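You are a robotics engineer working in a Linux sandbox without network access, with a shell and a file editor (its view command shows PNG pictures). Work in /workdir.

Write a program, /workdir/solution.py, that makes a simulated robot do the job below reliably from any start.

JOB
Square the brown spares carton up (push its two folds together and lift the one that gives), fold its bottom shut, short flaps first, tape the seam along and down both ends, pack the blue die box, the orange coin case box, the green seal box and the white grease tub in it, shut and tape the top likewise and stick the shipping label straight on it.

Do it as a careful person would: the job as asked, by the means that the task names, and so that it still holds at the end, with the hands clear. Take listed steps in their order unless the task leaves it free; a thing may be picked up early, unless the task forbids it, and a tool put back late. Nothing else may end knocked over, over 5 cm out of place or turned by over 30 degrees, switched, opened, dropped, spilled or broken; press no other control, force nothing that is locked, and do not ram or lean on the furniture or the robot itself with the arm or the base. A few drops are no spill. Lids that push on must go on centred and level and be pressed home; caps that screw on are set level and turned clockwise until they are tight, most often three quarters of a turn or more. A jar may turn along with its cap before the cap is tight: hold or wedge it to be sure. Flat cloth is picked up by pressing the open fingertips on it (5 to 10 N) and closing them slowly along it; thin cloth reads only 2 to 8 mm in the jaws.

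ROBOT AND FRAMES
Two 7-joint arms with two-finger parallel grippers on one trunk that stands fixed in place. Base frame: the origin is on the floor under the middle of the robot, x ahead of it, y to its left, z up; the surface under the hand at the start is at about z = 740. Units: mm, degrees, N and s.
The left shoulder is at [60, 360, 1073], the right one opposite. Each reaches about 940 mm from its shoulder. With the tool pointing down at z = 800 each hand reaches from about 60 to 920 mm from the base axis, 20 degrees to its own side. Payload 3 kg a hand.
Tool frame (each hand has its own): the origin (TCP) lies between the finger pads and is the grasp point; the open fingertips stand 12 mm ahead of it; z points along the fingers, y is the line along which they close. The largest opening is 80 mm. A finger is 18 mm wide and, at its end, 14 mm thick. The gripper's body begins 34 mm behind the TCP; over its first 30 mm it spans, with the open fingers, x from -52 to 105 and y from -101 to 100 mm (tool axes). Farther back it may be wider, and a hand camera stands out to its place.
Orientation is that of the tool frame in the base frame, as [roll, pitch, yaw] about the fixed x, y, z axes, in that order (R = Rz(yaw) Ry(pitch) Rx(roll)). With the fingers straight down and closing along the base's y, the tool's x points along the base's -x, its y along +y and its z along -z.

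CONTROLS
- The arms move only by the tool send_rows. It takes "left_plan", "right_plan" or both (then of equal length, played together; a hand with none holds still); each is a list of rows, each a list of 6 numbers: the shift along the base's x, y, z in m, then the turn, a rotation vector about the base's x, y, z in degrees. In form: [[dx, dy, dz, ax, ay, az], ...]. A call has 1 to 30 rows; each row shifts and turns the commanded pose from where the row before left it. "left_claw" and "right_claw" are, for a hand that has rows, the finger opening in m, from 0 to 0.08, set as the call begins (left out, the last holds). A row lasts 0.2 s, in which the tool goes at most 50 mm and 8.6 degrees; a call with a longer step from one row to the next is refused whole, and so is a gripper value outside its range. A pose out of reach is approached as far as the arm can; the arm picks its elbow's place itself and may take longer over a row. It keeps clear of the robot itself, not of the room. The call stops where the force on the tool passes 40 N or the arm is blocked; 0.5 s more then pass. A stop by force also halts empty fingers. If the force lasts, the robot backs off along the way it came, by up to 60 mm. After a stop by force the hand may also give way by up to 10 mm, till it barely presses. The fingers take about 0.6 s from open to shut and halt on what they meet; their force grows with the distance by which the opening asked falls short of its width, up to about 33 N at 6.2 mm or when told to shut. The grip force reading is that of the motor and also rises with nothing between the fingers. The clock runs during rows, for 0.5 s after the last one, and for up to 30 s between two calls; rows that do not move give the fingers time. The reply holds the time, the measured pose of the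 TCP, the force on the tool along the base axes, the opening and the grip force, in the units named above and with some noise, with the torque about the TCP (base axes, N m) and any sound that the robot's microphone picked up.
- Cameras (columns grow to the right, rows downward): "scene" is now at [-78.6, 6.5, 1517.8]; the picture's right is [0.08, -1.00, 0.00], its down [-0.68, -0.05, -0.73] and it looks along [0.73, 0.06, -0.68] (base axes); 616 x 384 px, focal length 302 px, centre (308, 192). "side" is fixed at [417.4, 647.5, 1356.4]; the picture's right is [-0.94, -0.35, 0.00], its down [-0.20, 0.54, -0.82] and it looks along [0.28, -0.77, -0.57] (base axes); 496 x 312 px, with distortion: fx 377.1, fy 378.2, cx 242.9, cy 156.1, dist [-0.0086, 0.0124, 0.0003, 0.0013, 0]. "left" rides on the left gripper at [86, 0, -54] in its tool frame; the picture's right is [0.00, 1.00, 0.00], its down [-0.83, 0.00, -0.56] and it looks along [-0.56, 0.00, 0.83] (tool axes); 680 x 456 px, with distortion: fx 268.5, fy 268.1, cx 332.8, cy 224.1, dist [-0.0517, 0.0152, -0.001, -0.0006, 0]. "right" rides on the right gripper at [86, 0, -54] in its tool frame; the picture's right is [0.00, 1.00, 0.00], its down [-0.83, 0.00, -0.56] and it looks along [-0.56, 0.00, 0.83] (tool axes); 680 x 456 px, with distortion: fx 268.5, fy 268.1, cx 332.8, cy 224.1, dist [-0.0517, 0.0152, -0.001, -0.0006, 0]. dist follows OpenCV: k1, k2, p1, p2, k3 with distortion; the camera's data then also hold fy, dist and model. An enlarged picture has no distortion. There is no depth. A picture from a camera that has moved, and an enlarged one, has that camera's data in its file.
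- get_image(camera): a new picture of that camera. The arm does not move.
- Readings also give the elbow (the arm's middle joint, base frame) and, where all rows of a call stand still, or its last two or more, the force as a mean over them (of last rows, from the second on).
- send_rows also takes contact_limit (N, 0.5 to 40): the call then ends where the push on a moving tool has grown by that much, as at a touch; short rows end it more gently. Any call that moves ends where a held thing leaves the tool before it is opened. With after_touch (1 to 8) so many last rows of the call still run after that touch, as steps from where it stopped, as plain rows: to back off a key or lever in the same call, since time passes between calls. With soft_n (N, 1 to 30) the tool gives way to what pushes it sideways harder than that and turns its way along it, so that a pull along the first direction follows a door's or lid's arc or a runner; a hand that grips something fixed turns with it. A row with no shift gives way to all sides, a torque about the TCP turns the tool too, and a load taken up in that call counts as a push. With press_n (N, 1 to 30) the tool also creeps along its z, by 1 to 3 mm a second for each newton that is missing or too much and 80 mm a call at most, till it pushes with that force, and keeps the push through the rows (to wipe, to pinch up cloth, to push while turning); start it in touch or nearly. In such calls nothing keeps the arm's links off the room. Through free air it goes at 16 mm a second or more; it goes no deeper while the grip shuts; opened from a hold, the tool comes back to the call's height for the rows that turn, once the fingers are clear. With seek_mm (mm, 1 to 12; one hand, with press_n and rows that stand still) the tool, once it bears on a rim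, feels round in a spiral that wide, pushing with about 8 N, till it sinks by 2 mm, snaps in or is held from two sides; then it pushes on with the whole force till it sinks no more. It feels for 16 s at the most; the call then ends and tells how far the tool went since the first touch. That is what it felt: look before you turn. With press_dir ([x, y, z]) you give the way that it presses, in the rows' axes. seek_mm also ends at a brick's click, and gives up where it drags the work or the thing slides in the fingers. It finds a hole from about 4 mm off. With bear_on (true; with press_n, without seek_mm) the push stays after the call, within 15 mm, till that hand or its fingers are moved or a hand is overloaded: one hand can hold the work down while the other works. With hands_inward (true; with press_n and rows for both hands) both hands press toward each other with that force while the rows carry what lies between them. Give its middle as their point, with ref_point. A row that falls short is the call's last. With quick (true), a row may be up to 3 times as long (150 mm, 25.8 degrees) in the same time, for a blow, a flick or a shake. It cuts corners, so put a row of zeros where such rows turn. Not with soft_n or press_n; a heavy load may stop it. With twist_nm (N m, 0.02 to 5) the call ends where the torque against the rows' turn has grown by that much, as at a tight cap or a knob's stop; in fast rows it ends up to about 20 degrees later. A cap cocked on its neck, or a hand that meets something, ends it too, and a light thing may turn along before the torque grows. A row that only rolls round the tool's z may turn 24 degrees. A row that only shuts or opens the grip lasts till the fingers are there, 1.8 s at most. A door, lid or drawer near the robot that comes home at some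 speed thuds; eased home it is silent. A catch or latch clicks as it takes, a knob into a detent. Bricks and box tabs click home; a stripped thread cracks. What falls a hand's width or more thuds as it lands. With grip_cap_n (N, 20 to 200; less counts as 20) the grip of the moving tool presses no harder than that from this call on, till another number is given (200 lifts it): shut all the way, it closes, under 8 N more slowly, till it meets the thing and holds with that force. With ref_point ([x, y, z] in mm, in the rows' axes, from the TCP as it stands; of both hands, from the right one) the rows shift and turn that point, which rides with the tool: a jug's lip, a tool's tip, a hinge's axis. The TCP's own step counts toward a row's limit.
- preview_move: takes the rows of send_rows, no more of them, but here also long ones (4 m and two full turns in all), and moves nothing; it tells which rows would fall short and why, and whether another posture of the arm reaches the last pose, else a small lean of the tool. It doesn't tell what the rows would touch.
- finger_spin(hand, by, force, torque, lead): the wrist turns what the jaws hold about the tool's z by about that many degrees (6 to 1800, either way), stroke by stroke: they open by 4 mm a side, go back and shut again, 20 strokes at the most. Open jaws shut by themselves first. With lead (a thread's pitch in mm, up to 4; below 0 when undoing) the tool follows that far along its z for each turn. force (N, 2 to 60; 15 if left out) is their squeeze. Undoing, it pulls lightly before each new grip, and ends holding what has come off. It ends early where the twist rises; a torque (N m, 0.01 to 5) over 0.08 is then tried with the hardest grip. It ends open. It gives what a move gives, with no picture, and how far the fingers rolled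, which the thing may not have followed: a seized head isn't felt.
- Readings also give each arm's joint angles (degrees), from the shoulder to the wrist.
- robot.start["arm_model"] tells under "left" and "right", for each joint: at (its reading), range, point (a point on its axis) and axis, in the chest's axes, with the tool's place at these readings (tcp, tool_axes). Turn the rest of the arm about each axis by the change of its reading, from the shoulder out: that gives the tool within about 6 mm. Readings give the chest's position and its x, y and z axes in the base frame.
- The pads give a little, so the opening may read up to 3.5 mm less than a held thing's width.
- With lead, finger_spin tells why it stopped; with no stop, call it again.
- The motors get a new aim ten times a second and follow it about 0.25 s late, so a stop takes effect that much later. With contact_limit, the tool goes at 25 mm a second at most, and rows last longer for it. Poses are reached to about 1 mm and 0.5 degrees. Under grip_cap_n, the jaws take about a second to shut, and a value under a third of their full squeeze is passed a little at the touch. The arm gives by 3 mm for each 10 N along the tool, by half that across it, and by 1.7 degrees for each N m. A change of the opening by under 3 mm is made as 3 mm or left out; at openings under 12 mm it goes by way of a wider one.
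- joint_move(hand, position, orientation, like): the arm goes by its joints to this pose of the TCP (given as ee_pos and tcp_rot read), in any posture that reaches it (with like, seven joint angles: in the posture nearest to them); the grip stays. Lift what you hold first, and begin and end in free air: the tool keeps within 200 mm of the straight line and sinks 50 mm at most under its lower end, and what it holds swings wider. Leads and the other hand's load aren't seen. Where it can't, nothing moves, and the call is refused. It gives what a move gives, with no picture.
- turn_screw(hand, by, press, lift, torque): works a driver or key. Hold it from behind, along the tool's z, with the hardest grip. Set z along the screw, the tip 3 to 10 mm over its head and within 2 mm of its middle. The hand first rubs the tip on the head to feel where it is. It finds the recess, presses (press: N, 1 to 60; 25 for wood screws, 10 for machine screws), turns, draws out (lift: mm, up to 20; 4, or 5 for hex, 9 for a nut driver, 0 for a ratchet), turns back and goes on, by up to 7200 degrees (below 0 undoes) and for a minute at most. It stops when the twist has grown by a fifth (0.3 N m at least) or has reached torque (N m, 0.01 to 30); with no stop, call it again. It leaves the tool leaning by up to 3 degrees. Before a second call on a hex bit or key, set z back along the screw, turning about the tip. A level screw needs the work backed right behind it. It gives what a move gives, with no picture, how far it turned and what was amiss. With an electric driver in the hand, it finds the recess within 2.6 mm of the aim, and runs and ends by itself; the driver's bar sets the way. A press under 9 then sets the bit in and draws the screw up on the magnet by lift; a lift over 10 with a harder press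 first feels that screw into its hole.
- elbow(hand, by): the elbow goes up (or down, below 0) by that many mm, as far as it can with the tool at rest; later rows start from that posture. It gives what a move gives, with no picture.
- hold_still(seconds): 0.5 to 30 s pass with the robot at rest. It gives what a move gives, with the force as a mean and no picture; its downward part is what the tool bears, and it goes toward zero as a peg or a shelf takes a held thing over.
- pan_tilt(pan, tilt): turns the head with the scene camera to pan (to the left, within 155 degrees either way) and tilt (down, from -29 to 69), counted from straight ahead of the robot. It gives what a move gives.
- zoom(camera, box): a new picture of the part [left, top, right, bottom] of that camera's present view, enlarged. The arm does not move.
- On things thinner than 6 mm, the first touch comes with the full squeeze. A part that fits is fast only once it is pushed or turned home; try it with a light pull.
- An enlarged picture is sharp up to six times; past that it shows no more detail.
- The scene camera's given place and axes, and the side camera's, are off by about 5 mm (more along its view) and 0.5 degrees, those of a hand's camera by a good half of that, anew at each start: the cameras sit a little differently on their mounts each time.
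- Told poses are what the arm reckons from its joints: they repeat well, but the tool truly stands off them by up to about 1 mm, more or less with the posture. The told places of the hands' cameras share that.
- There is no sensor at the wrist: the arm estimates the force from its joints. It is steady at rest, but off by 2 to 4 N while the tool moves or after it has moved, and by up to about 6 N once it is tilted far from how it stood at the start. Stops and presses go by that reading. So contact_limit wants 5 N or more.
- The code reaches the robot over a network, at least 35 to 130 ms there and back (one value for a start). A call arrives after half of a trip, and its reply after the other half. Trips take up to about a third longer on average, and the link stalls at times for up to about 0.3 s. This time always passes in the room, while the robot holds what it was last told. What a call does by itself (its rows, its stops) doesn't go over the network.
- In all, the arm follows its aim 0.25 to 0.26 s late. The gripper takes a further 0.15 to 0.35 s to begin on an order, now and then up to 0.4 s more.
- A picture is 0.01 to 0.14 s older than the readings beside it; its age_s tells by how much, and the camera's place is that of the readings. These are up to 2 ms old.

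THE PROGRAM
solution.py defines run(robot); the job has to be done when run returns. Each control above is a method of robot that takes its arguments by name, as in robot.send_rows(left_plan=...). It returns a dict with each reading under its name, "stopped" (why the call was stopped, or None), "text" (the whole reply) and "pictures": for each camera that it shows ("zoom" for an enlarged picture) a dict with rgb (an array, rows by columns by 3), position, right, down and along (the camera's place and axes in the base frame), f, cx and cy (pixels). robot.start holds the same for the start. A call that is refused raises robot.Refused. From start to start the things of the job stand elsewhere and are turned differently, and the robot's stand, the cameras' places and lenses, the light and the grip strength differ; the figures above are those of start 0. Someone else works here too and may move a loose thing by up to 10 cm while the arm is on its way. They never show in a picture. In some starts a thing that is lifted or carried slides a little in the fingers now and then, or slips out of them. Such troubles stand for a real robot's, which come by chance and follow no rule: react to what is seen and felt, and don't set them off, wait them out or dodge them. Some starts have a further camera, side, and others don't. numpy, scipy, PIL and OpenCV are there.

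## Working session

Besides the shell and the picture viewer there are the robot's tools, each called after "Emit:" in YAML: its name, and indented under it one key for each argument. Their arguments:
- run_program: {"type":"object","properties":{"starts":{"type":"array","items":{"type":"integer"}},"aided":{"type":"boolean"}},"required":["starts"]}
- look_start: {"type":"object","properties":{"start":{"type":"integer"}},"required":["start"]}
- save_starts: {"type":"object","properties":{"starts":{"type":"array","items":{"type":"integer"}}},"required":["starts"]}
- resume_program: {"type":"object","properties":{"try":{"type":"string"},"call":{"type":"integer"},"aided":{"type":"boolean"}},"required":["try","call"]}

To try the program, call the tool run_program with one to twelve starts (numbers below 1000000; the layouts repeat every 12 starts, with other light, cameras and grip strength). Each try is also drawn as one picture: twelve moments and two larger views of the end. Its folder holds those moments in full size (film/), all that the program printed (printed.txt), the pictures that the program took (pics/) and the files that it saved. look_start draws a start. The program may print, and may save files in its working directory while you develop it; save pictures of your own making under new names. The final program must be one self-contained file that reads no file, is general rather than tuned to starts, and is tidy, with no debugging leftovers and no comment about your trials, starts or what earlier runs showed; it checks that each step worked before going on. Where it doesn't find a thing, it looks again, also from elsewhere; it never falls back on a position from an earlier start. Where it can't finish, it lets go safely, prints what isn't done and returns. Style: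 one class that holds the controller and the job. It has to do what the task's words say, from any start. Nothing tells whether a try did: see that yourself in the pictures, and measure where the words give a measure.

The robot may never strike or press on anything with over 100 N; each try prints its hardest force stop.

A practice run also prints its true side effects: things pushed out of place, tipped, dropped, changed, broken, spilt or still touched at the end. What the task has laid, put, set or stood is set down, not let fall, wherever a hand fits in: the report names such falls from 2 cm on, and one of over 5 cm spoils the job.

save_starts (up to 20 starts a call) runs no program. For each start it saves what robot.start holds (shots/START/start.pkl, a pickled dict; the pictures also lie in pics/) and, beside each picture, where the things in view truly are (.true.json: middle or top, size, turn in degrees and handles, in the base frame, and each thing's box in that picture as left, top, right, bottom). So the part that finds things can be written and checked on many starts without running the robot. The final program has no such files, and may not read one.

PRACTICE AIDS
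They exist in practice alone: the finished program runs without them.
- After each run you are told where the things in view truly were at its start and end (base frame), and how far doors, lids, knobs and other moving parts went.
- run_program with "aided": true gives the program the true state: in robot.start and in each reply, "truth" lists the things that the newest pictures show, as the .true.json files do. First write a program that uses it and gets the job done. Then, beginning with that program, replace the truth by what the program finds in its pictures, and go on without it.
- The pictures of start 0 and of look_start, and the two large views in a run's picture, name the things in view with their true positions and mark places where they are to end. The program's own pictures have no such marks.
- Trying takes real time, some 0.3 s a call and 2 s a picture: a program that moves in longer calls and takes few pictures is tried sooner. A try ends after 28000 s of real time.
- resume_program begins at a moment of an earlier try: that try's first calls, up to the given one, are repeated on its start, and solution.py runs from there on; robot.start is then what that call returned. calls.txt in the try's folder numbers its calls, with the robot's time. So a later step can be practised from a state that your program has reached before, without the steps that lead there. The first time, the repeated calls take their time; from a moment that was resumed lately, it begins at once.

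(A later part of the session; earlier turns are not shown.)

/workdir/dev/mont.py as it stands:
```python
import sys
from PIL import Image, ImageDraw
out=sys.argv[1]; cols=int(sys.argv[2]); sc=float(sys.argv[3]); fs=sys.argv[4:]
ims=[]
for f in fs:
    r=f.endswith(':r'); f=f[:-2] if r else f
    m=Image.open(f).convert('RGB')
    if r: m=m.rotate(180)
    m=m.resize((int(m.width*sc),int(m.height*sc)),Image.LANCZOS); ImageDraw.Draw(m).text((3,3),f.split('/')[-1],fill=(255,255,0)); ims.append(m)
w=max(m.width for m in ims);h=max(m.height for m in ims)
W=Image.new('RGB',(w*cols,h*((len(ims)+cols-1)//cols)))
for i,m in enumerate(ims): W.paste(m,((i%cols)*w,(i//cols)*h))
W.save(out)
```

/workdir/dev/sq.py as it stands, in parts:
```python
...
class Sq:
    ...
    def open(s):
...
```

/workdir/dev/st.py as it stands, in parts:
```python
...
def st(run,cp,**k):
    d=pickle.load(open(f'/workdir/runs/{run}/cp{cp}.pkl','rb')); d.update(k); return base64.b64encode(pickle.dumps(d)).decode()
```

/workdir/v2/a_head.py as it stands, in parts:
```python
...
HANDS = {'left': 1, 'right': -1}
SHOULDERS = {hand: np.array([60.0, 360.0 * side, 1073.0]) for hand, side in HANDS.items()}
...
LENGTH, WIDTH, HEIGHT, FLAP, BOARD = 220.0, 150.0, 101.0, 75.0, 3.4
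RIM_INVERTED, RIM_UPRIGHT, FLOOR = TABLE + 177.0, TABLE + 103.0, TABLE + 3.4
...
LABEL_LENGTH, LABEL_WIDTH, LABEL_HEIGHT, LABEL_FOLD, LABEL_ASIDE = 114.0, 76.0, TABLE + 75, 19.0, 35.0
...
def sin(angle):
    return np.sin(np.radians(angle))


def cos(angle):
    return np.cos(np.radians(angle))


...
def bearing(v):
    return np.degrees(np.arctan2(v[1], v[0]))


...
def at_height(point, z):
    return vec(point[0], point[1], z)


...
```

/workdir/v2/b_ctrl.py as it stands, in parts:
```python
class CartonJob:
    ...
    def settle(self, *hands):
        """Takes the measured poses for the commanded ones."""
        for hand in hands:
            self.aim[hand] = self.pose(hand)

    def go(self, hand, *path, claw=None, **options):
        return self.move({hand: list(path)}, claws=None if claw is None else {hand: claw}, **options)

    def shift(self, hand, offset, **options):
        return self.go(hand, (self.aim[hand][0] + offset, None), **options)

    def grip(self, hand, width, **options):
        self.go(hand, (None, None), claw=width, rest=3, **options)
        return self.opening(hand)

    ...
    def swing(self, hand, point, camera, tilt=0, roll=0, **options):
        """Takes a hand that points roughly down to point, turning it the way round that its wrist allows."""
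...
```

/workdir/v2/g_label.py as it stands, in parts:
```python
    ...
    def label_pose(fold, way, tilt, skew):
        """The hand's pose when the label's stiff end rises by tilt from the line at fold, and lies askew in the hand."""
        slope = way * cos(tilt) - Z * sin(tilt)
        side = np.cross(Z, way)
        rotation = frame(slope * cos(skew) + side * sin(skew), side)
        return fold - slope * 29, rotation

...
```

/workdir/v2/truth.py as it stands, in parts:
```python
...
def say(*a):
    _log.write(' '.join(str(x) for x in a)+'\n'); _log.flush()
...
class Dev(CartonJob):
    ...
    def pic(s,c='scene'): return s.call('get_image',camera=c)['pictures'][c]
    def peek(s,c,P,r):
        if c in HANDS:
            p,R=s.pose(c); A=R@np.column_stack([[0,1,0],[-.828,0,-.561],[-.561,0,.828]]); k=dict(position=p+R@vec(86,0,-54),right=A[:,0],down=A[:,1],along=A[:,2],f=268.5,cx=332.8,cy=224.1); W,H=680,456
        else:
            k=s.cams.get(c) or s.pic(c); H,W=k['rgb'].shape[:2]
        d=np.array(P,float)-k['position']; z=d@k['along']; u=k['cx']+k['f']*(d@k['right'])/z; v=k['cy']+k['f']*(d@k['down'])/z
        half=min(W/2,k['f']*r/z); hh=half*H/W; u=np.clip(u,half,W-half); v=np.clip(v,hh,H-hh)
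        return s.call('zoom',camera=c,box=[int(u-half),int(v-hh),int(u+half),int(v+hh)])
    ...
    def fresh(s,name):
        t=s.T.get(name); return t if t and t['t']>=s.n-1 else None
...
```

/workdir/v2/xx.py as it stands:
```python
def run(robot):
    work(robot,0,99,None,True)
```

```bash
cd /workdir; for s in 31 37 44; do ls runs/072_start$s*/pics | grep png | tail -14 | tr '\n' ' '; echo; ls runs/072_start$s*/film | tr '\n' ' '; echo; done; ls runs/072_start31*; cat runs/072_start44*/printed.txt | tail -30 | cut -c1-300
```

```text
365_right.png 367_left.png 374_left.png 375_right.png 377_left.png 390_left.png 391_right.png 404_left.png 405_right.png 417_left.png 418_right.png 431_left.png 432_right.png 433_scene.png 
00_0s.png 01_37s.png 02_75s.png 03_102s.png 04_145s.png 05_214s.png 06_302s.png 07_427s.png 08_596s.png 09_701s.png 10_820s.png 11_902s.png 
376_right.png 382_left.png 383_right.png 386_right.png 388_left.png 394_left.png 395_right.png 397_left.png 410_left.png 411_right.png 413_left.png 415_left.png 417_left.png 418_scene.png 
00_0s.png 01_43s.png 02_68s.png 03_106s.png 04_158s.png 05_201s.png 06_290s.png 07_364s.png 08_505s.png 09_693s.png 10_771s.png 11_846s.png 
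365_right.png 374_right.png 396_right.png 402_right.png 407_left.png 408_right.png 411_right.png 413_left.png 426_left.png 427_right.png 429_left.png 431_left.png 433_left.png 434_scene.png 
00_0s.png 01_37s.png 02_61s.png 03_102s.png 04_147s.png 05_215s.png 06_272s.png 07_388s.png 08_538s.png 09_702s.png 10_784s.png 11_842s.png 
calls.txt
cp0.pkl
cp1.pkl
cp10.pkl
cp2.pkl
cp3.pkl
cp4.pkl
cp5.pkl
cp6.pkl
cp7.pkl
cp8.pkl
cp9.pkl
film
film.png
log.txt
pics
printed.txt
solution.py
```

```bash
cd /workdir; rm -f /tmp/m.png; A=$(ls -d runs/072_start31*)/pics; B=$(ls -d runs/072_start37*)/pics; C=$(ls -d runs/072_start44*)/pics; python3 dev/mont.py /tmp/m.png 3 0.8 $A/390_left.png $A/391_right.png $A/431_left.png $B/410_left.png $B/411_right.png $B/413_left.png $C/426_left.png $C/427_right.png $C/429_left.png
```

```text
(no output)
```

View /tmp/m.png

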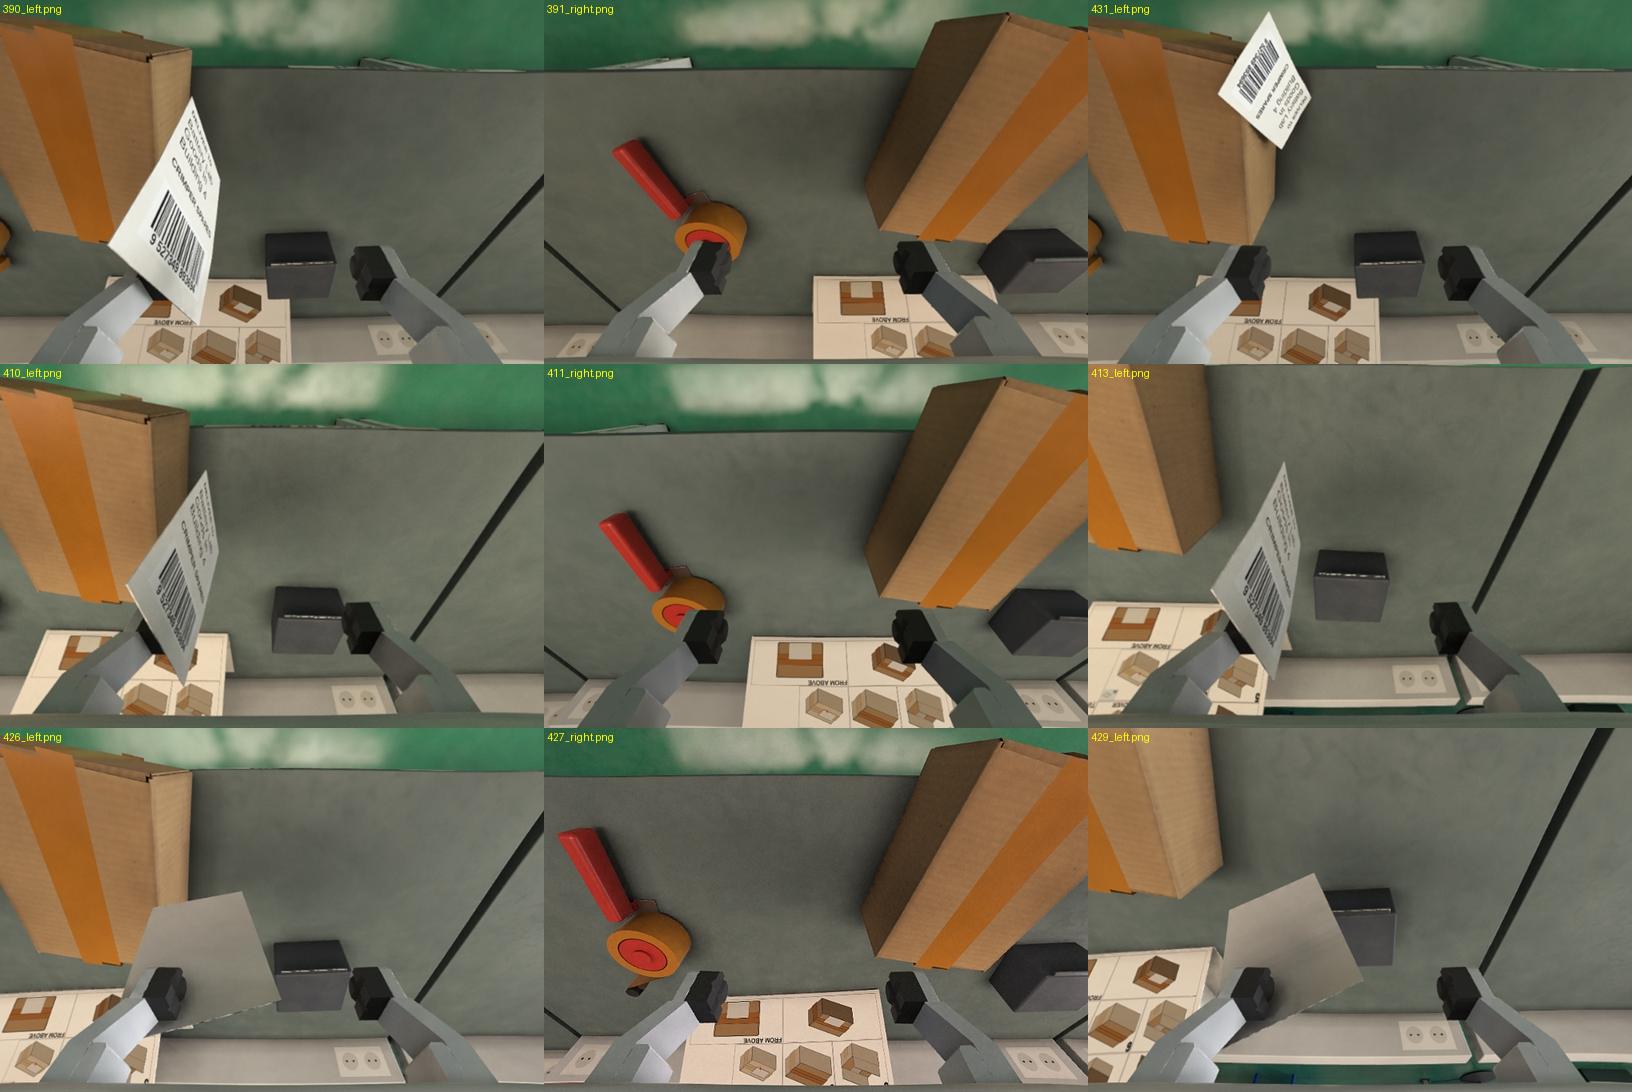

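```bash
cd /workdir; for d in runs/0[4-7]*; do if grep -q lay_label $d/log.txt 2>/dev/null; then echo "$(basename $d) $(grep -c 'lay_label.*w14' $d/log.txt) $(grep -c regrip_label $d/log.txt) $(grep -c push_aside $d/log.txt) $(grep 'label on:' $d/log.txt | cut -c12-36)"; fi; done | column -c 200; cat v2/go v2/mk v2/x13.py dev/st.py
```

```text
#!/usr/bin/env python3
# go [first last [rundir]] [q]
import sys,glob,base64,pickle,subprocess
a=sys.argv[1:]; loud='q' not in a; a=[x for x in a if x!='q']; first,last=(int(a[0]),int(a[1])) if a else (0,99); st=None
if first:
    f=glob.glob(f'/workdir/runs/{a[2]}*/**/cp{first}.pkl',recursive=True)[0]; b=open(f,'rb').read(); st=base64.b64encode(b).decode(); print(f,'call',pickle.loads(b)['n'])
open('/workdir/v2/xx.py','w').write(f'def run(robot):\n    work(robot,{first},{last},{st!r},{loud})\n')
subprocess.run(['/workdir/v2/mk','xx.py'])
#!/bin/sh
cd /workdir/v2; cat a_*.py b_*.py $(ls c_*.py 2>/dev/null) d_*.py $(ls e_*.py f_*.py g_*.py 2>/dev/null) truth.py "$@" > ../solution.py; python3 -m pyflakes ../solution.py 2>/dev/null; python3 -c "import ast;ast.parse(open('../solution.py').read())"
STATE='gASVHAYAAAAAAAB9lCiMAW6UTTIBjANhaW2UfZQojARsZWZ0lIwWbnVtcHkuX2NvcmUubXVsdGlhcnJheZSMDF9yZWNvbnN0cnVjdJSTlIwFbnVtcHmUjAduZGFycmF5lJOUSwCFlEMBYpSHlFKUKEsBSwOFlGgIjAVkdHlwZZSTlIwCZjiUiYiHlFKUKEsDjAE8lE5OTkr/////Sv////9LAHSUYolDGOm8HnLvX4FAIVZWoNCcVMAHRX0zCbKKQJR0lGJoB2gKSwCFlGgMh5RSlChLAUsDSwOGlGgUiUNIqysRnnkw7b9NpJRX4sDOP9zTQVqEP9U/w67iVBfmzD/N/y64ChDvP+P9urNeCbW/8QuKdKjj1b9hCoNoQ/mEPBYtUkL2Ee6/lHSUYoaUjAVyaWdodJRoB2gKSwCFlGgMh5RSlChLAUsDhZRoFIlDGCrbh3fQ1IRAoByqXP1qbcB2/j55dK2NQJR0lGJoB2gKSwCFlGgMh5RSlChLAUsDSwOGlGgUiUNI2/EDl0Hfy7/C/y64ChDvvzFFlwBz/rk/9q9XWv8m7L9JpJRX4sDOP7drtTFbQdo/TJg3dy0M27+x3sDaqvqhPFrXLTB5AO2/lHSUYoaUdYwFaGVhcmSUjAtoZWFyZDogc25hcJSMBXRhcGVklI+UKIwIbmVhciBlbmSUjAluZWFyIGhhbGaUjAhmYXIgaGFsZpSMB2ZhciBlbmSUkIwEZWRnZZRoBYwGc2NhbGFylJOUaBGMAmY4lImIh5RSlChLA2gVTk5OSv////9K/////0sAdJRiQwgAAAAAACCBQJSGlFKUjANtaWSUaAdoCksAhZRoDIeUUpQoSwFLA4WUaBSJQxgiQdaptzqEQP6n1oXUQ1rAAAAAAAAgh0CUdJRijAN5YXeUaDhoO0MIuPB0ic7NK8CUhpRSlIwFZmxhcHOUXZQoaDhoO0MIBout+tEPUsCUhpRSlGg4aDtDCD35Orf5ZVPAlIaUUpRljAhndW5fbmVhcpRoB2gKSwCFlGgMh5RSlChLAUsDhZRoFIlDGOptZaCgZYZAZILs+xWvg8AAAAAAAAiIQJR0lGKMCWd1bl9wbGFjZZRoB2gKSwCFlGgMh5RSlChLAUsDhZRoFIlDGKuYA/9uVoZA04PPBguyg8AAAAAAAAiIQJR0lGJoOGg7QwgA0qclpfYjQJSGlFKUhpSMCWd1bl9zaGlmdJRoB2gKSwCFlGgMh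5RSlChLAUsDhZRoFIlDGEzCMqlfqw3AAAAAAAAAAABwcO4lNREEQJR0lGKMCWd1bl9kcm9vcJRoOGg7QwiK86CqNaeRP5SGlFKUjAVnb29kc5R9lIwFbGFiZWyUaAdoCksAhZRoDIeUUpQoSwFLA4WUaBSJQxijjJ7u+diJQJJQ7pURbVZAAAAAAAB4iUCUdJRiaAdoCksAhZRoDIeUUpQoSwFLA4WUaBSJQxhwXmTZ///vP7i9eCKn2ji/AAAAAAAAAACUdJRihpSMDGNhcnRvbl9ibG9ja5ROjA1wYWNrZWRfaGVpZ2h0lH2UKIwEYmx1ZZRHQEQAAAAAAACMBm9yYW5nZZRHQEGAAAAAAACMBWdyZWVulEdAOQAAAAAAAIwDcmVklEdAQwAAAAAAAHWMBGxvYWSUTowHZHJvcHBlZJSJjAVtb3VudJR9lChoBGgHaApLAIWUaAyHlFKUKEsBSwOFlGgUiUMY4K1+tUe85b8QBr4GtSbjv0BQJUcUxvU/lHSUYmggaAdoCksAhZRoDIeUUpQoSwFLA4WUaBSJQxi1iYf/lvP7P626q5QuMeA/IB8NlKyVAMCUdJRidYwKdGFibGVfdG9uZZR9lChoBGgHaApLAIWUaAyHlFKUKEsBSwOFlGgRjAJmNJSJiIeUUpQoSwNoFU5OTkr/////Sv////9LAHSUYolDDADiYT3ACya+GzySQJR0lGJoIGgHaApLAIWUaAyHlFKUKEsBSwOFlGifiUMMAEyDu4CgEb4VmpVAlHSUYnWMBGxhc3SUaDhoEYwCZjSUiYiHlFKUKEsDaBVOTk5K/////0r/////SwB0lGJDBESPaD+UhpRSlHUu'
def run(robot):
    j=Dev(robot); vars(j).update(pickle.loads(base64.b64decode(STATE))); j.n=0
    j.settle('right')
    j.seam_held=True; j.gun_near=vec(730,-372,769)
    try: j.tape(RIM_UPRIGHT); j.home(*HANDS); say('== done')
    except Exception: say(traceback.format_exc()[-700:])
    j.pic()
import pickle,base64,sys
def st(run,cp,**k):
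    d=pickle.load(open(f'/workdir/runs/{run}/cp{cp}.pkl','rb')); d.update(k); return base64.b64encode(pickle.dumps(d)).decode()bash: column: command not found
```

```bash
cd /workdir; for d in runs/0[4-7]*; do if grep -q lay_label $d/log.txt 2>/dev/null; then echo -n "$(basename $d|sed 's/_start/:/') n$(grep -c 'lay_label.*w14' $d/log.txt | awk '{print $1/2}') r$(grep -c regrip_label $d/log.txt) p$(grep -c push_aside $d/log.txt) $(grep 'label on:' $d/log.txt | sed 's/.*angle //' | cut -d' ' -f1) | "; fi; done; echo; v2/go 10 10 072_start31; grep -n "" runs/072_start31/calls.txt | sed -n '314,319p' | cut -c1-120
```

```text
055:0 n1 r0 p0 0.5 | 055:2 n1 r0 p1 0.7 | 055:7 n1 r0 p1 0.7 | 055:9 n1 r0 p1 2.8 | 056:12 n1 r0 p0  | 056:13 n1 r0 p1 -0.4 | 056:14 n1 r0 p1 0.2 | 056:15 n1 r0 p1 0.0 | 056:17 n1 r0 p1 -0.0 | 056:18 n1 r0 p1 0.5 | 056:19 n1 r0 p1 0.1 | 056:20 n1 r0 p0 -0.0 | 056:22 n1 r0 p1 0.1 | 067:12 n1 r2 p0 -0.2 | 069:24 n1 r0 p0 0.9 | 069:25 n1 r0 p1 0.3 | 069:27 n1 r0 p1 -0.1 | 069:28 n1 r0 p1 0.9 | 069:32 n1 r0 p0 4.6 | 069:33 n1 r0 p1 -0.5 | 069:35 n1 r0 p1 -0.1 | 072:25 n1 r0 p1 0.0 | 072:26 n1 r0 p1 0.5 | 072:31 n4 r6 p1  | 072:37 n1 r0 p1  | 072:38 n1 r0 p1 -0.1 | 072:40 n1 r0 p1 0.5 | 072:41 n1 r0 p1 0.2 | 072:42 n1 r0 p1 0.4 | 072:44 n1 r0 p0  | 
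/workdir/runs/072_start31/cp10.pkl call 316
314:314 715.5 s send_rows
315:315 717.5 s send_rows
316:316 717.5 s get_image
317:317 719.5 s send_rows
318:318 719.6 s get_image
319:319 723.0 s send_rows
```

```bash
cd /workdir; cat > dev/mkl.py <<'EOF'
import sys
exec(open('/workdir/dev/st.py').read())
import numpy as np
def h(a): return np.array([np.cos(np.radians(a)),np.sin(np.radians(a)),0])
S={'31':st('072_start31',10,mid=np.array([621.5,-213,740.]),yaw=-13.2,label=(np.array([837.2,30.5,815.]),h(2.5)))}
body=open('/workdir/v2/'+sys.argv[2]).read()
open('/workdir/v2/xx.py','w').write('STATE=%r\n'%S[sys.argv[1]]+body)
import subprocess; subprocess.run(['/workdir/v2/mk','xx.py'])
EOF
cat > v2/x14.py <<'EOF'
def run(robot):
    j=Dev(robot); vars(j).update(pickle.loads(base64.b64decode(STATE))); j.n=0; j.settle(*HANDS)
    try:
        top=RIM_UPRIGHT+BOARD; fold,way=j.label; skew=max(0.0, bearing(fold - SHOULDERS['left']) + 30 - bearing(way)); say('skew',skew)
        u=j.along; place=at_height(j.mid+LABEL_ASIDE*j.across-LABEL_FOLD*u,top)
        j.swing('right',at_height(place-110*j.across+30*u,top+50),270+j.yaw,-35,claw=80)
        def shot(P=place+20*u+25*Z,r=110):
            j.peek('right',P,r); t=j.fresh('shipping label'); say('  shot',j.n,t and (t['centre'],t['yaw'],t['tilt'],t['foot_top_z']),[(n,x.get('now')) for n,x in j.T.items() if 'label' in n])
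        def pose(back, above): return j.label_pose(fold - back * way + above * Z, way, 32, skew)
        j.go('left', pose(40, 90), pose(35, 0), (*pose(0, 0), 6), claw=60)
        j.peek('left',fold,70)
        j.grip('left', 0, grip_cap_n=200)
        j.go('left', pose(15, 5), pose(70, 25), (*pose(100, top + 110 - fold[2]), 25), step=6)
        j.peek('left',j.pose('left')[0],90)
        path = [j.label_pose(place + ahead * u + above * Z, u, tilt, skew) for ahead, above, tilt in
                ((29, 100, 35), (29, 64, 35), (27, 56, 35), (17, 45, 38), (8, 30, 44), (2, 14, 50), (0, 3, 53))]
        j.go('left', path[0], step=25, rest=3); shot(place+30*u+70*Z)
        for p in path[1:]:
            j.go('left', p, step=3, spin=3, rest=1); shot()
        j.grip('left', 14); shot()
        for k in range(4):
            j.shift('left',-10*u,step=3); shot()
        say(j.T['shipping label'])
    except Exception: say(traceback.format_exc()[-700:])
    j.pic()
EOF
python3 dev/mkl.py 31 x14.py
```

```text
(no output)
```

Emit:
resume_program:
  try: "072_start31"
  call: 328
  aided: true

```text
start 31: the program ran to its end; ended at 780 s after 31 calls; force stops 0; side effects: none; picture: runs/073_start31/film.png
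truly, at the start (base frame, mm): brown spares carton middle [697.0, -229.0, 742.0], turned -100.0 degrees; blue die box middle [628.0, -48.0, 760.0], turned -16.0 degrees; brown spares carton inside top [654.0, -221.0, 818.0], turned -100.0 degrees; orange coin case box middle [638.0, 75.0, 757.0], turned -170.0 degrees; green seal box middle [721.0, 201.0, 752.0], turned 88.0 degrees; white grease tub middle [757.0, 55.0, 759.0], turned 48.0 degrees; shipping label middle [855.0, 32.0, 815.0], turned -87.0 degrees; brown spares carton back bottom flap middle [583.0, -361.0, 751.0], turned to 0.0 degrees (shut 90.0, open 0.0); brown spares carton front bottom flap middle [610.0, -214.0, 742.0], turned to 0.0 degrees (shut 90.0, open 0.0); brown spares carton left bottom flap middle [620.0, -180.0, 748.0], turned to 0.0 degrees (shut 90.0, open 0.0); brown spares carton back wall middle [671.0, -377.0, 751.0], turned to 178.0 degrees (shut 90.0, open 0.0); brown spares carton left wall middle [704.0, -195.0, 748.0], turned to 2.0 degrees (shut 90.0, open 0.0); label feeder middle [881.0, 34.0, 777.0], turned -87.0 degrees; brown spares carton back top flap middle [758.0, -393.0, 751.0], turned to 0.0 degrees (shut 90.0, open 0.0)
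truly, at the end (base frame, mm): brown spares carton middle [610.0, -289.0, 792.0], turned 167.0 degrees; blue die box middle [616.0, -258.0, 765.0], turned -13.0 degrees; brown spares carton inside top [627.0, -214.0, 748.0], turned 167.0 degrees; orange coin case box middle [629.0, -193.0, 761.0], turned -103.0 degrees; green seal box middle [629.0, -189.0, 791.0], turned 77.0 degrees; white grease tub middle [617.0, -257.0, 804.0], turned 124.0 degrees; shipping label middle [628.0, -177.0, 846.0], turned -103.0 degrees; brown spares carton right top flap middle [553.0, -195.0, 839.0], turned to 89.9 degrees (shut 90.0, open 0.0); brown spares carton front top flap middle [618.0, -252.0, 843.0], turned to 90.2 degrees (shut 90.0, open 0.0); brown spares carton back top flap middle [630.0, -175.0, 843.0], turned to 90.2 degrees (shut 90.0, open 0.0); brown spares carton right wall middle [515.0, -188.0, 792.0], turned to 87.5 degrees (shut 90.0, open 0.0); brown spares carton left top flap middle [695.0, -232.0, 839.0], turned to 90.8 degrees (shut 90.0, open 0.0); brown spares carton back wall middle [638.0, -138.0, 792.0], turned to 92.5 degrees (shut 90.0, open 0.0); brown spares carton back bottom flap middle [630.0, -175.0, 742.0], turned to 90.0 degrees (shut 90.0, open 0.0); brown spares carton front bottom flap middle [618.0, -252.0, 742.0], turned to 90.0 degrees (shut 90.0, open 0.0); brown spares carton left wall middle [733.0, -239.0, 792.0], turned to 87.5 degrees (shut 90.0, open 0.0)
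truly, parts that move: brown spares carton back bottom flap turns from 90 (shut) to 0 (open) degrees: 0 at the start, 0 to 90.3 on the way, 90 at the end; brown spares carton front bottom flap turns from 90 (shut) to 0 (open) degrees: 0 at the start, 0 to 90.3 on the way, 90 at the end; brown spares carton left bottom flap turns from 90 (shut) to 0 (open) degrees: 0 at the start, 0 to 151.7 on the way, 89.7 at the end; brown spares carton back wall turns from 90 (shut) to 0 (open) degrees: 178 at the start, 46 to 178 on the way, 92.5 at the end; brown spares carton left wall turns from 90 (shut) to 0 (open) degrees: 2 at the start, 2 to 134 on the way, 87.5 at the end; brown spares carton back top flap turns from 90 (shut) to 0 (open) degrees: 0 at the start, -128.9 to 90.3 on the way, 90.2 at the end; brown spares carton front top flap turns from 90 (shut) to 0 (open) degrees: 0 at the start, -129.5 to 90.3 on the way, 90.2 at the end; brown spares carton left top flap turns from 90 (shut) to 0 (open) degrees: 0 at the start, 0 to 155.3 on the way, 90.8 at the end
```

```bash
cd /workdir; cat runs/073_start31/log.txt | cut -c1-330; ls runs/073_start31/pics | grep png | tr '\n' ' '; rm -f /tmp/m.png; python3 dev/mont.py /tmp/m.png 4 0.6 $(ls runs/073_start31/pics/*zoom*.png)
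```

```text
skew 4.525105104369725
#1 746s swing r[ 615 -288  897] w80 
#2 752s run l[812  29 830] w60 
#4 753s run l[812  29 831] w0 
#5 758s run l[712  26 972] w0 
#7 760s run l[ 616 -176  963] w0 
  shot 8 ([647.0, -181.0, 929.0], -103.0, 47, [890.0, 969.0]) [('shipping label', None), ('label feeder', None)]
#9 764s run l[ 616 -176  928] w0 
  shot 10 ([647.0, -182.0, 894.0], -103.0, 47, [854.0, 934.0]) [('shipping label', None), ('label feeder', None)]
#11 765s run l[ 614 -175  919] w0 
  shot 12 ([645.0, -181.0, 886.0], -103.0, 47, [846.0, 925.0]) [('shipping label', None), ('label feeder', None)]
#13 767s run l[ 605 -173  909] w0 
  shot 14 ([641.0, -180.0, 880.0], -103.0, 40, [844.0, 916.0]) [('shipping label', None), ('label feeder', None)]
#15 769s run l[ 598 -172  897] w0 
  shot 16 ([638.0, -180.0, 874.0], -103.0, 30, [844.0, 904.0]) [('shipping label', None), ('label feeder', None)]
#17 770s run l[ 595 -171  883] w0 
  shot 18 ([636.0, -179.0, 868.0], -103.0, 22, [844.0, 891.0]) [('shipping label', None), ('label feeder', None)]
#19 772s run l[ 594 -170  873] w0 
  shot 20 ([636.0, -179.0, 863.0], -103.0, 5, [845.0, 881.0]) [('shipping label', None), ('label feeder', None)]
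#21 774s run l[ 594 -170  873] w14 
  shot 22 ([633.0, -178.0, 860.0], -103.0, 7, [845.0, 876.0]) [('shipping label', None), ('label feeder', None)]
#23 775s run l[ 584 -168  872] w14 
  shot 24 ([630.0, -177.0, 858.0], -103.0, 13, [845.0, 872.0]) [('shipping label', None), ('label feeder', None)]
#25 777s run l[ 575 -166  873] w14 
  shot 26 ([629.0, -177.0, 854.0], -103.0, 6, [845.0, 863.0]) [('shipping label', None), ('label feeder', None)]
#27 778s run l[ 566 -163  873] w14 
  shot 28 ([628.0, -177.0, 846.0], -103.0, 2, [845.0, 847.0]) [('shipping label', None), ('label feeder', None)]
#29 779s run l[ 555 -161  873] w14 
  shot 30 ([628.0, -177.0, 846.0], -103.0, 2, [845.0, 847.0]) [('shipping label', None), ('label feeder', None)]
{'name': 'shipping label', 'centre': [628.0, -177.0, 846.0], 'size': [76.0, 114.0, 0.0], 'yaw': -103.0, 'tilt': 2, 'foot_top_z': [845.0, 847.0], 't': 30}
382_zoom.png 385_zoom.png 387_zoom.png 389_zoom.png 391_zoom.png 393_zoom.png 395_zoom.png 397_zoom.png 399_zoom.png 401_zoom.png 403_zoom.png 405_zoom.png 407_zoom.png 410_zoom.png 411_scene.png 
```

View /tmp/m.png

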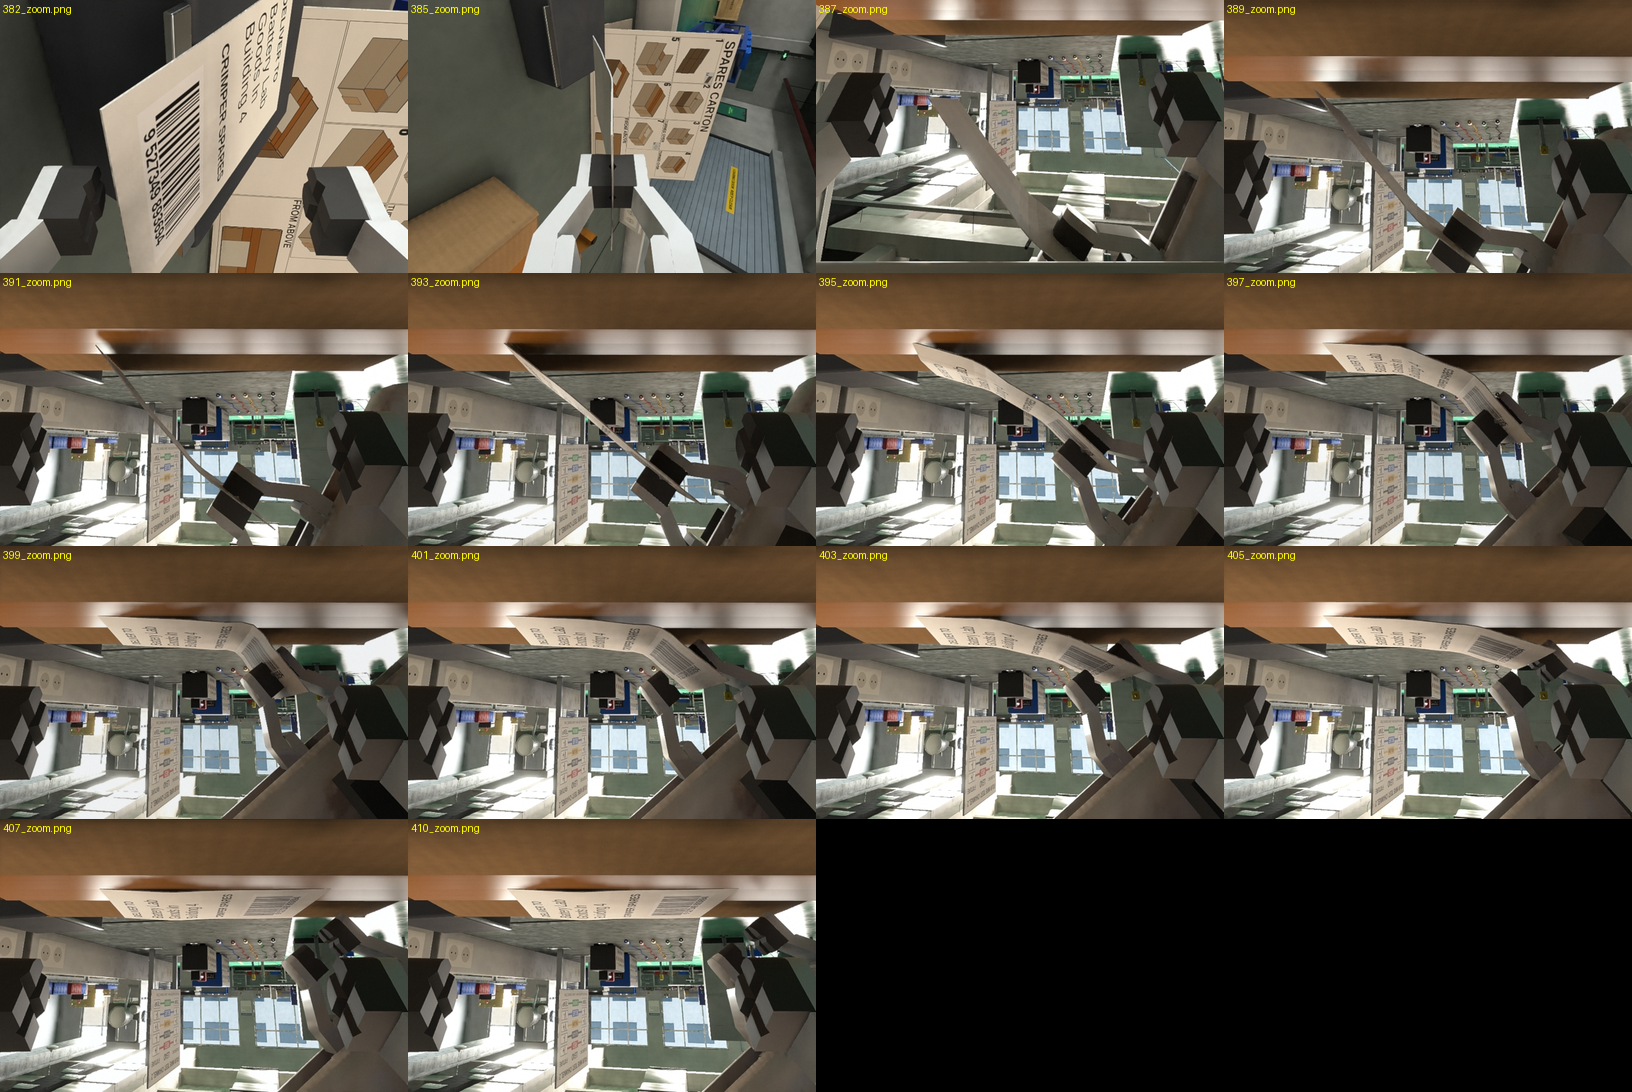

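```bash
cd /workdir; cat > v2/x14.py <<'EOF'
def run(robot):
    j=Dev(robot); vars(j).update(pickle.loads(base64.b64decode(STATE))); j.n=0; j.settle(*HANDS)
    try:
        top=RIM_UPRIGHT+BOARD; fold,way=j.label; skew=max(0.0, bearing(fold - SHOULDERS['left']) + 30 - bearing(way)); say('skew',skew)
        u=j.along; place=at_height(j.mid+LABEL_ASIDE*j.across-LABEL_FOLD*u,top)
        j.swing('right',at_height(place-120*j.across+10*u,top+40),270+j.yaw,-35,claw=80)
        def shot(P=place+10*u+15*Z,r=90):
            j.peek('right',P,r); t=j.fresh('shipping label'); say('  shot',j.n,t and (t['centre'],t['yaw'],t['tilt'],t['foot_top_z']))
        shot()
        j.grip('left', 14); shot()
        for k in range(4):
            j.shift('left',-10*u,step=3); shot()
    except Exception: say(traceback.format_exc()[-700:])
    j.pic()
EOF
python3 dev/mkl.py 31 x14.py
```

```text
(no output)
```

Emit:
resume_program:
  try: "072_start31"
  call: 334
  aided: true

```text
start 31: the program ran to its end; ended at 777 s after 13 calls; force stops 0; side effects: none; picture: runs/074_start31/film.png
truly, at the start (base frame, mm): brown spares carton middle [697.0, -229.0, 742.0], turned -100.0 degrees; blue die box middle [628.0, -48.0, 760.0], turned -16.0 degrees; brown spares carton inside top [654.0, -221.0, 818.0], turned -100.0 degrees; orange coin case box middle [638.0, 75.0, 757.0], turned -170.0 degrees; green seal box middle [721.0, 201.0, 752.0], turned 88.0 degrees; white grease tub middle [757.0, 55.0, 759.0], turned 48.0 degrees; shipping label middle [855.0, 32.0, 815.0], turned -87.0 degrees; brown spares carton back bottom flap middle [583.0, -361.0, 751.0], turned to 0.0 degrees (shut 90.0, open 0.0); brown spares carton front bottom flap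 middle [610.0, -214.0, 742.0], turned to 0.0 degrees (shut 90.0, open 0.0); brown spares carton left bottom flap middle [620.0, -180.0, 748.0], turned to 0.0 degrees (shut 90.0, open 0.0); brown spares carton back wall middle [671.0, -377.0, 751.0], turned to 178.0 degrees (shut 90.0, open 0.0); brown spares carton left wall middle [704.0, -195.0, 748.0], turned to 2.0 degrees (shut 90.0, open 0.0); label feeder middle [881.0, 34.0, 777.0], turned -87.0 degrees; brown spares carton back top flap middle [758.0, -393.0, 751.0], turned to 0.0 degrees (shut 90.0, open 0.0)
truly, at the end (base frame, mm): brown spares carton middle [609.0, -290.0, 792.0], turned 167.0 degrees; shipping label middle [630.0, -177.0, 845.0], turned -103.0 degrees; brown spares carton right top flap middle [552.0, -196.0, 839.0], turned to 89.9 degrees (shut 90.0, open 0.0); brown spares carton front top flap middle [618.0, -253.0, 843.0], turned to 90.2 degrees (shut 90.0, open 0.0); brown spares carton back top flap middle [629.0, -176.0, 843.0], turned to 90.2 degrees (shut 90.0, open 0.0); brown spares carton right wall middle [514.0, -189.0, 792.0], turned to 87.5 degrees (shut 90.0, open 0.0); brown spares carton back wall middle [637.0, -139.0, 792.0], turned to 92.5 degrees (shut 90.0, open 0.0); brown spares carton left top flap middle [695.0, -232.0, 839.0], turned to 90.8 degrees (shut 90.0, open 0.0); brown spares carton front bottom flap middle [618.0, -253.0, 742.0], turned to 90.0 degrees (shut 90.0, open 0.0); brown spares carton left wall middle [732.0, -239.0, 792.0], turned to 87.5 degrees (shut 90.0, open 0.0); red tape gun middle [777.0, -594.0, 769.0], turned 16.0 degrees; label feeder middle [881.0, 34.0, 777.0], turned -87.0 degrees
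truly, parts that move: brown spares carton back bottom flap turns from 90 (shut) to 0 (open) degrees: 0 at the start, 0 to 0 on the way, 0 at the end; brown spares carton front bottom flap turns from 90 (shut) to 0 (open) degrees: 0 at the start, 0 to 90 on the way, 90 at the end; brown spares carton left bottom flap turns from 90 (shut) to 0 (open) degrees: 0 at the start, 0 to 0 on the way, 0 at the end; brown spares carton back wall turns from 90 (shut) to 0 (open) degrees: 178 at the start, 92.5 to 178 on the way, 92.5 at the end; brown spares carton left wall turns from 90 (shut) to 0 (open) degrees: 2 at the start, 2 to 87.5 on the way, 87.5 at the end; brown spares carton back top flap turns from 90 (shut) to 0 (open) degrees: 0 at the start, 0 to 90.3 on the way, 90.2 at the end; brown spares carton left top flap turns from 90 (shut) to 0 (open) degrees: 90.8 at the start, 90.8 to 90.8 on the way, 90.8 at the end; brown spares carton right top flap turns from 90 (shut) to 0 (open) degrees: 90 at the start, 89.9 to 90 on the way, 89.9 at the end
```

```bash
cd /workdir; cat runs/074_start31/log.txt | cut -c1-330; rm -f /tmp/m.png; python3 dev/mont.py /tmp/m.png 3 0.8 $(ls runs/074_start31/pics/*zoom*.png | sed 's/$/:r/')
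```

```text
skew 4.525105104369725
#1 769s swing r[ 594 -294  886] w80 
  shot 2 ([637.0, -179.0, 863.0], -103.0, 8, [845.0, 881.0])
#3 771s run l[ 595 -169  873] w14 
  shot 4 ([634.0, -178.0, 861.0], -103.0, 10, [845.0, 876.0])
#5 772s run l[ 585 -167  872] w14 
  shot 6 ([632.0, -177.0, 858.0], -103.0, 13, [845.0, 870.0])
#7 774s run l[ 576 -164  872] w14 
  shot 8 ([630.0, -177.0, 853.0], -103.0, 7, [845.0, 862.0])
#9 775s run l[ 566 -162  872] w14 
  shot 10 ([630.0, -177.0, 845.0], -103.0, 1, [845.0, 846.0])
#11 776s run l[ 557 -160  873] w14 
  shot 12 ([630.0, -177.0, 845.0], -103.0, 1, [845.0, 846.0])
```

View /tmp/m.png

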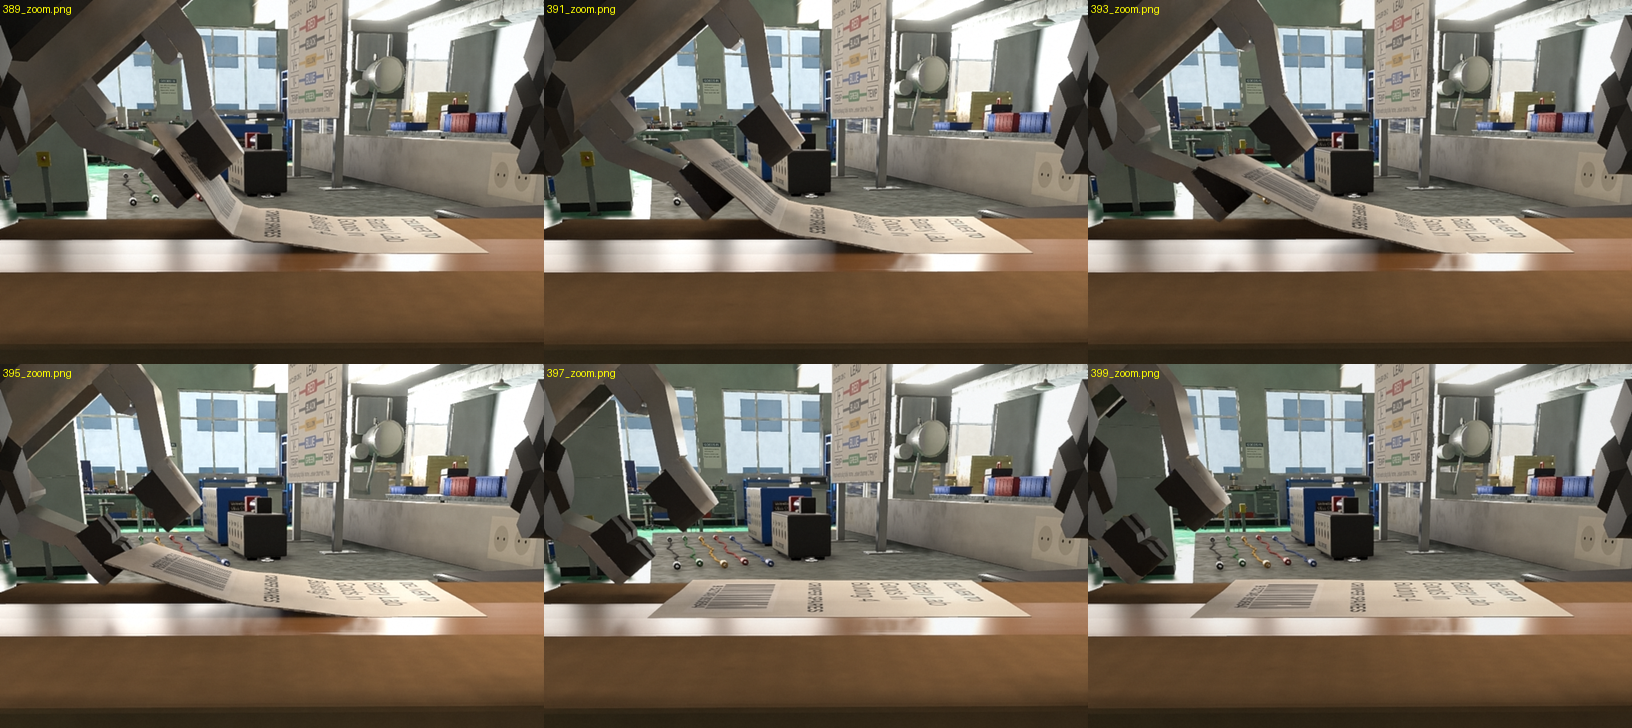

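```bash
cd /workdir; cat > v2/x14.py <<'EOF'
def run(robot):
    j=Dev(robot); vars(j).update(pickle.loads(base64.b64decode(STATE))); j.n=0; j.settle(*HANDS)
    try:
        top=RIM_UPRIGHT+BOARD; fold,way=j.label; skew=max(0.0, bearing(fold - SHOULDERS['left']) + 30 - bearing(way)); say('skew',skew)
        u=j.along; place=at_height(j.mid+LABEL_ASIDE*j.across-LABEL_FOLD*u,top)
        def shot(P=place+10*u+15*Z,r=90):
            j.peek('right',P,r); t=j.fresh('shipping label'); say('  shot',j.n,t and (t['centre'],t['yaw'],t['tilt'],t['foot_top_z']))
        j.shift('left',-20*u,step=3)
        j.swing('right',at_height(place-120*j.across+10*u,top+40),270+j.yaw,-35,claw=80)
        shot()
        j.shift('left',-20*u,step=3); shot()
        j.shift('left',-30*u+50*Z,step=12); shot()
    except Exception: say(traceback.format_exc()[-700:])
    j.pic()
EOF
python3 dev/mkl.py 31 x14.py
```

```text
(no output)
```

Emit:
resume_program:
  try: "072_start31"
  call: 335
  aided: true

```text
start 31: the program ran to its end; ended at 776 s after 8 calls; force stops 0; side effects: none; picture: runs/075_start31/film.png
truly, at the start (base frame, mm): brown spares carton middle [697.0, -229.0, 742.0], turned -100.0 degrees; blue die box middle [628.0, -48.0, 760.0], turned -16.0 degrees; brown spares carton inside top [654.0, -221.0, 818.0], turned -100.0 degrees; orange coin case box middle [638.0, 75.0, 757.0], turned -170.0 degrees; green seal box middle [721.0, 201.0, 752.0], turned 88.0 degrees; white grease tub middle [757.0, 55.0, 759.0], turned 48.0 degrees; shipping label middle [855.0, 32.0, 815.0], turned -87.0 degrees; brown spares carton back bottom flap middle [583.0, -361.0, 751.0], turned to 0.0 degrees (shut 90.0, open 0.0); brown spares carton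 front bottom flap middle [610.0, -214.0, 742.0], turned to 0.0 degrees (shut 90.0, open 0.0); brown spares carton left bottom flap middle [620.0, -180.0, 748.0], turned to 0.0 degrees (shut 90.0, open 0.0); brown spares carton back wall middle [671.0, -377.0, 751.0], turned to 178.0 degrees (shut 90.0, open 0.0); brown spares carton left wall middle [704.0, -195.0, 748.0], turned to 2.0 degrees (shut 90.0, open 0.0); label feeder middle [881.0, 34.0, 777.0], turned -87.0 degrees; brown spares carton back top flap middle [758.0, -393.0, 751.0], turned to 0.0 degrees (shut 90.0, open 0.0)
truly, at the end (base frame, mm): brown spares carton middle [609.0, -290.0, 792.0], turned 167.0 degrees; shipping label middle [630.0, -177.0, 845.0], turned -103.0 degrees; brown spares carton front top flap middle [618.0, -253.0, 843.0], turned to 90.2 degrees (shut 90.0, open 0.0); brown spares carton right top flap middle [552.0, -196.0, 839.0], turned to 89.9 degrees (shut 90.0, open 0.0); brown spares carton back top flap middle [629.0, -176.0, 843.0], turned to 90.2 degrees (shut 90.0, open 0.0); brown spares carton right wall middle [515.0, -189.0, 792.0], turned to 87.5 degrees (shut 90.0, open 0.0); brown spares carton front bottom flap middle [618.0, -253.0, 742.0], turned to 90.0 degrees (shut 90.0, open 0.0); brown spares carton back wall middle [638.0, -139.0, 792.0], turned to 92.5 degrees (shut 90.0, open 0.0); brown spares carton left wall middle [733.0, -240.0, 792.0], turned to 87.5 degrees (shut 90.0, open 0.0); red tape gun middle [777.0, -594.0, 769.0], turned 16.0 degrees; label feeder middle [881.0, 34.0, 777.0], turned -87.0 degrees
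truly, parts that move: brown spares carton back bottom flap turns from 90 (shut) to 0 (open) degrees: 0 at the start, 0 to 90 on the way, 90 at the end; brown spares carton front bottom flap turns from 90 (shut) to 0 (open) degrees: 0 at the start, 0 to 90 on the way, 90 at the end; brown spares carton left bottom flap turns from 90 (shut) to 0 (open) degrees: 0 at the start, 0 to 0 on the way, 0 at the end; brown spares carton back wall turns from 90 (shut) to 0 (open) degrees: 178 at the start, 92.5 to 178 on the way, 92.5 at the end; brown spares carton left wall turns from 90 (shut) to 0 (open) degrees: 2 at the start, 2 to 87.5 on the way, 87.5 at the end; brown spares carton back top flap turns from 90 (shut) to 0 (open) degrees: 0 at the start, 0 to 90.2 on the way, 90.2 at the end; brown spares carton right top flap turns from 90 (shut) to 0 (open) degrees: 89.9 at the start, 89.9 to 89.9 on the way, 89.9 at the end; brown spares carton front top flap turns from 90 (shut) to 0 (open) degrees: 90.2 at the start, 90.2 to 90.2 on the way, 90.2 at the end
```

```bash
cd /workdir; cat runs/075_start31/log.txt | cut -c1-330; rm -f /tmp/m.png; python3 dev/mont.py /tmp/m.png 3 0.8 $(ls runs/075_start31/pics/*zoom*.png | sed 's/$/:r/')
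```

```text
skew 4.525105104369725
#1 769s run l[ 576 -164  873] w14 
#2 773s swing r[ 594 -293  886] w80 
  shot 3 ([631.0, -177.0, 853.0], -103.0, 7, [845.0, 861.0])
#4 775s run l[ 556 -160  873] w14 
  shot 5 ([630.0, -177.0, 845.0], -103.0, 0, [845.0, 845.0])
#6 776s run l[ 527 -152  922] w14 
  shot 7 ([630.0, -177.0, 845.0], -103.0, 0, [845.0, 845.0])
```

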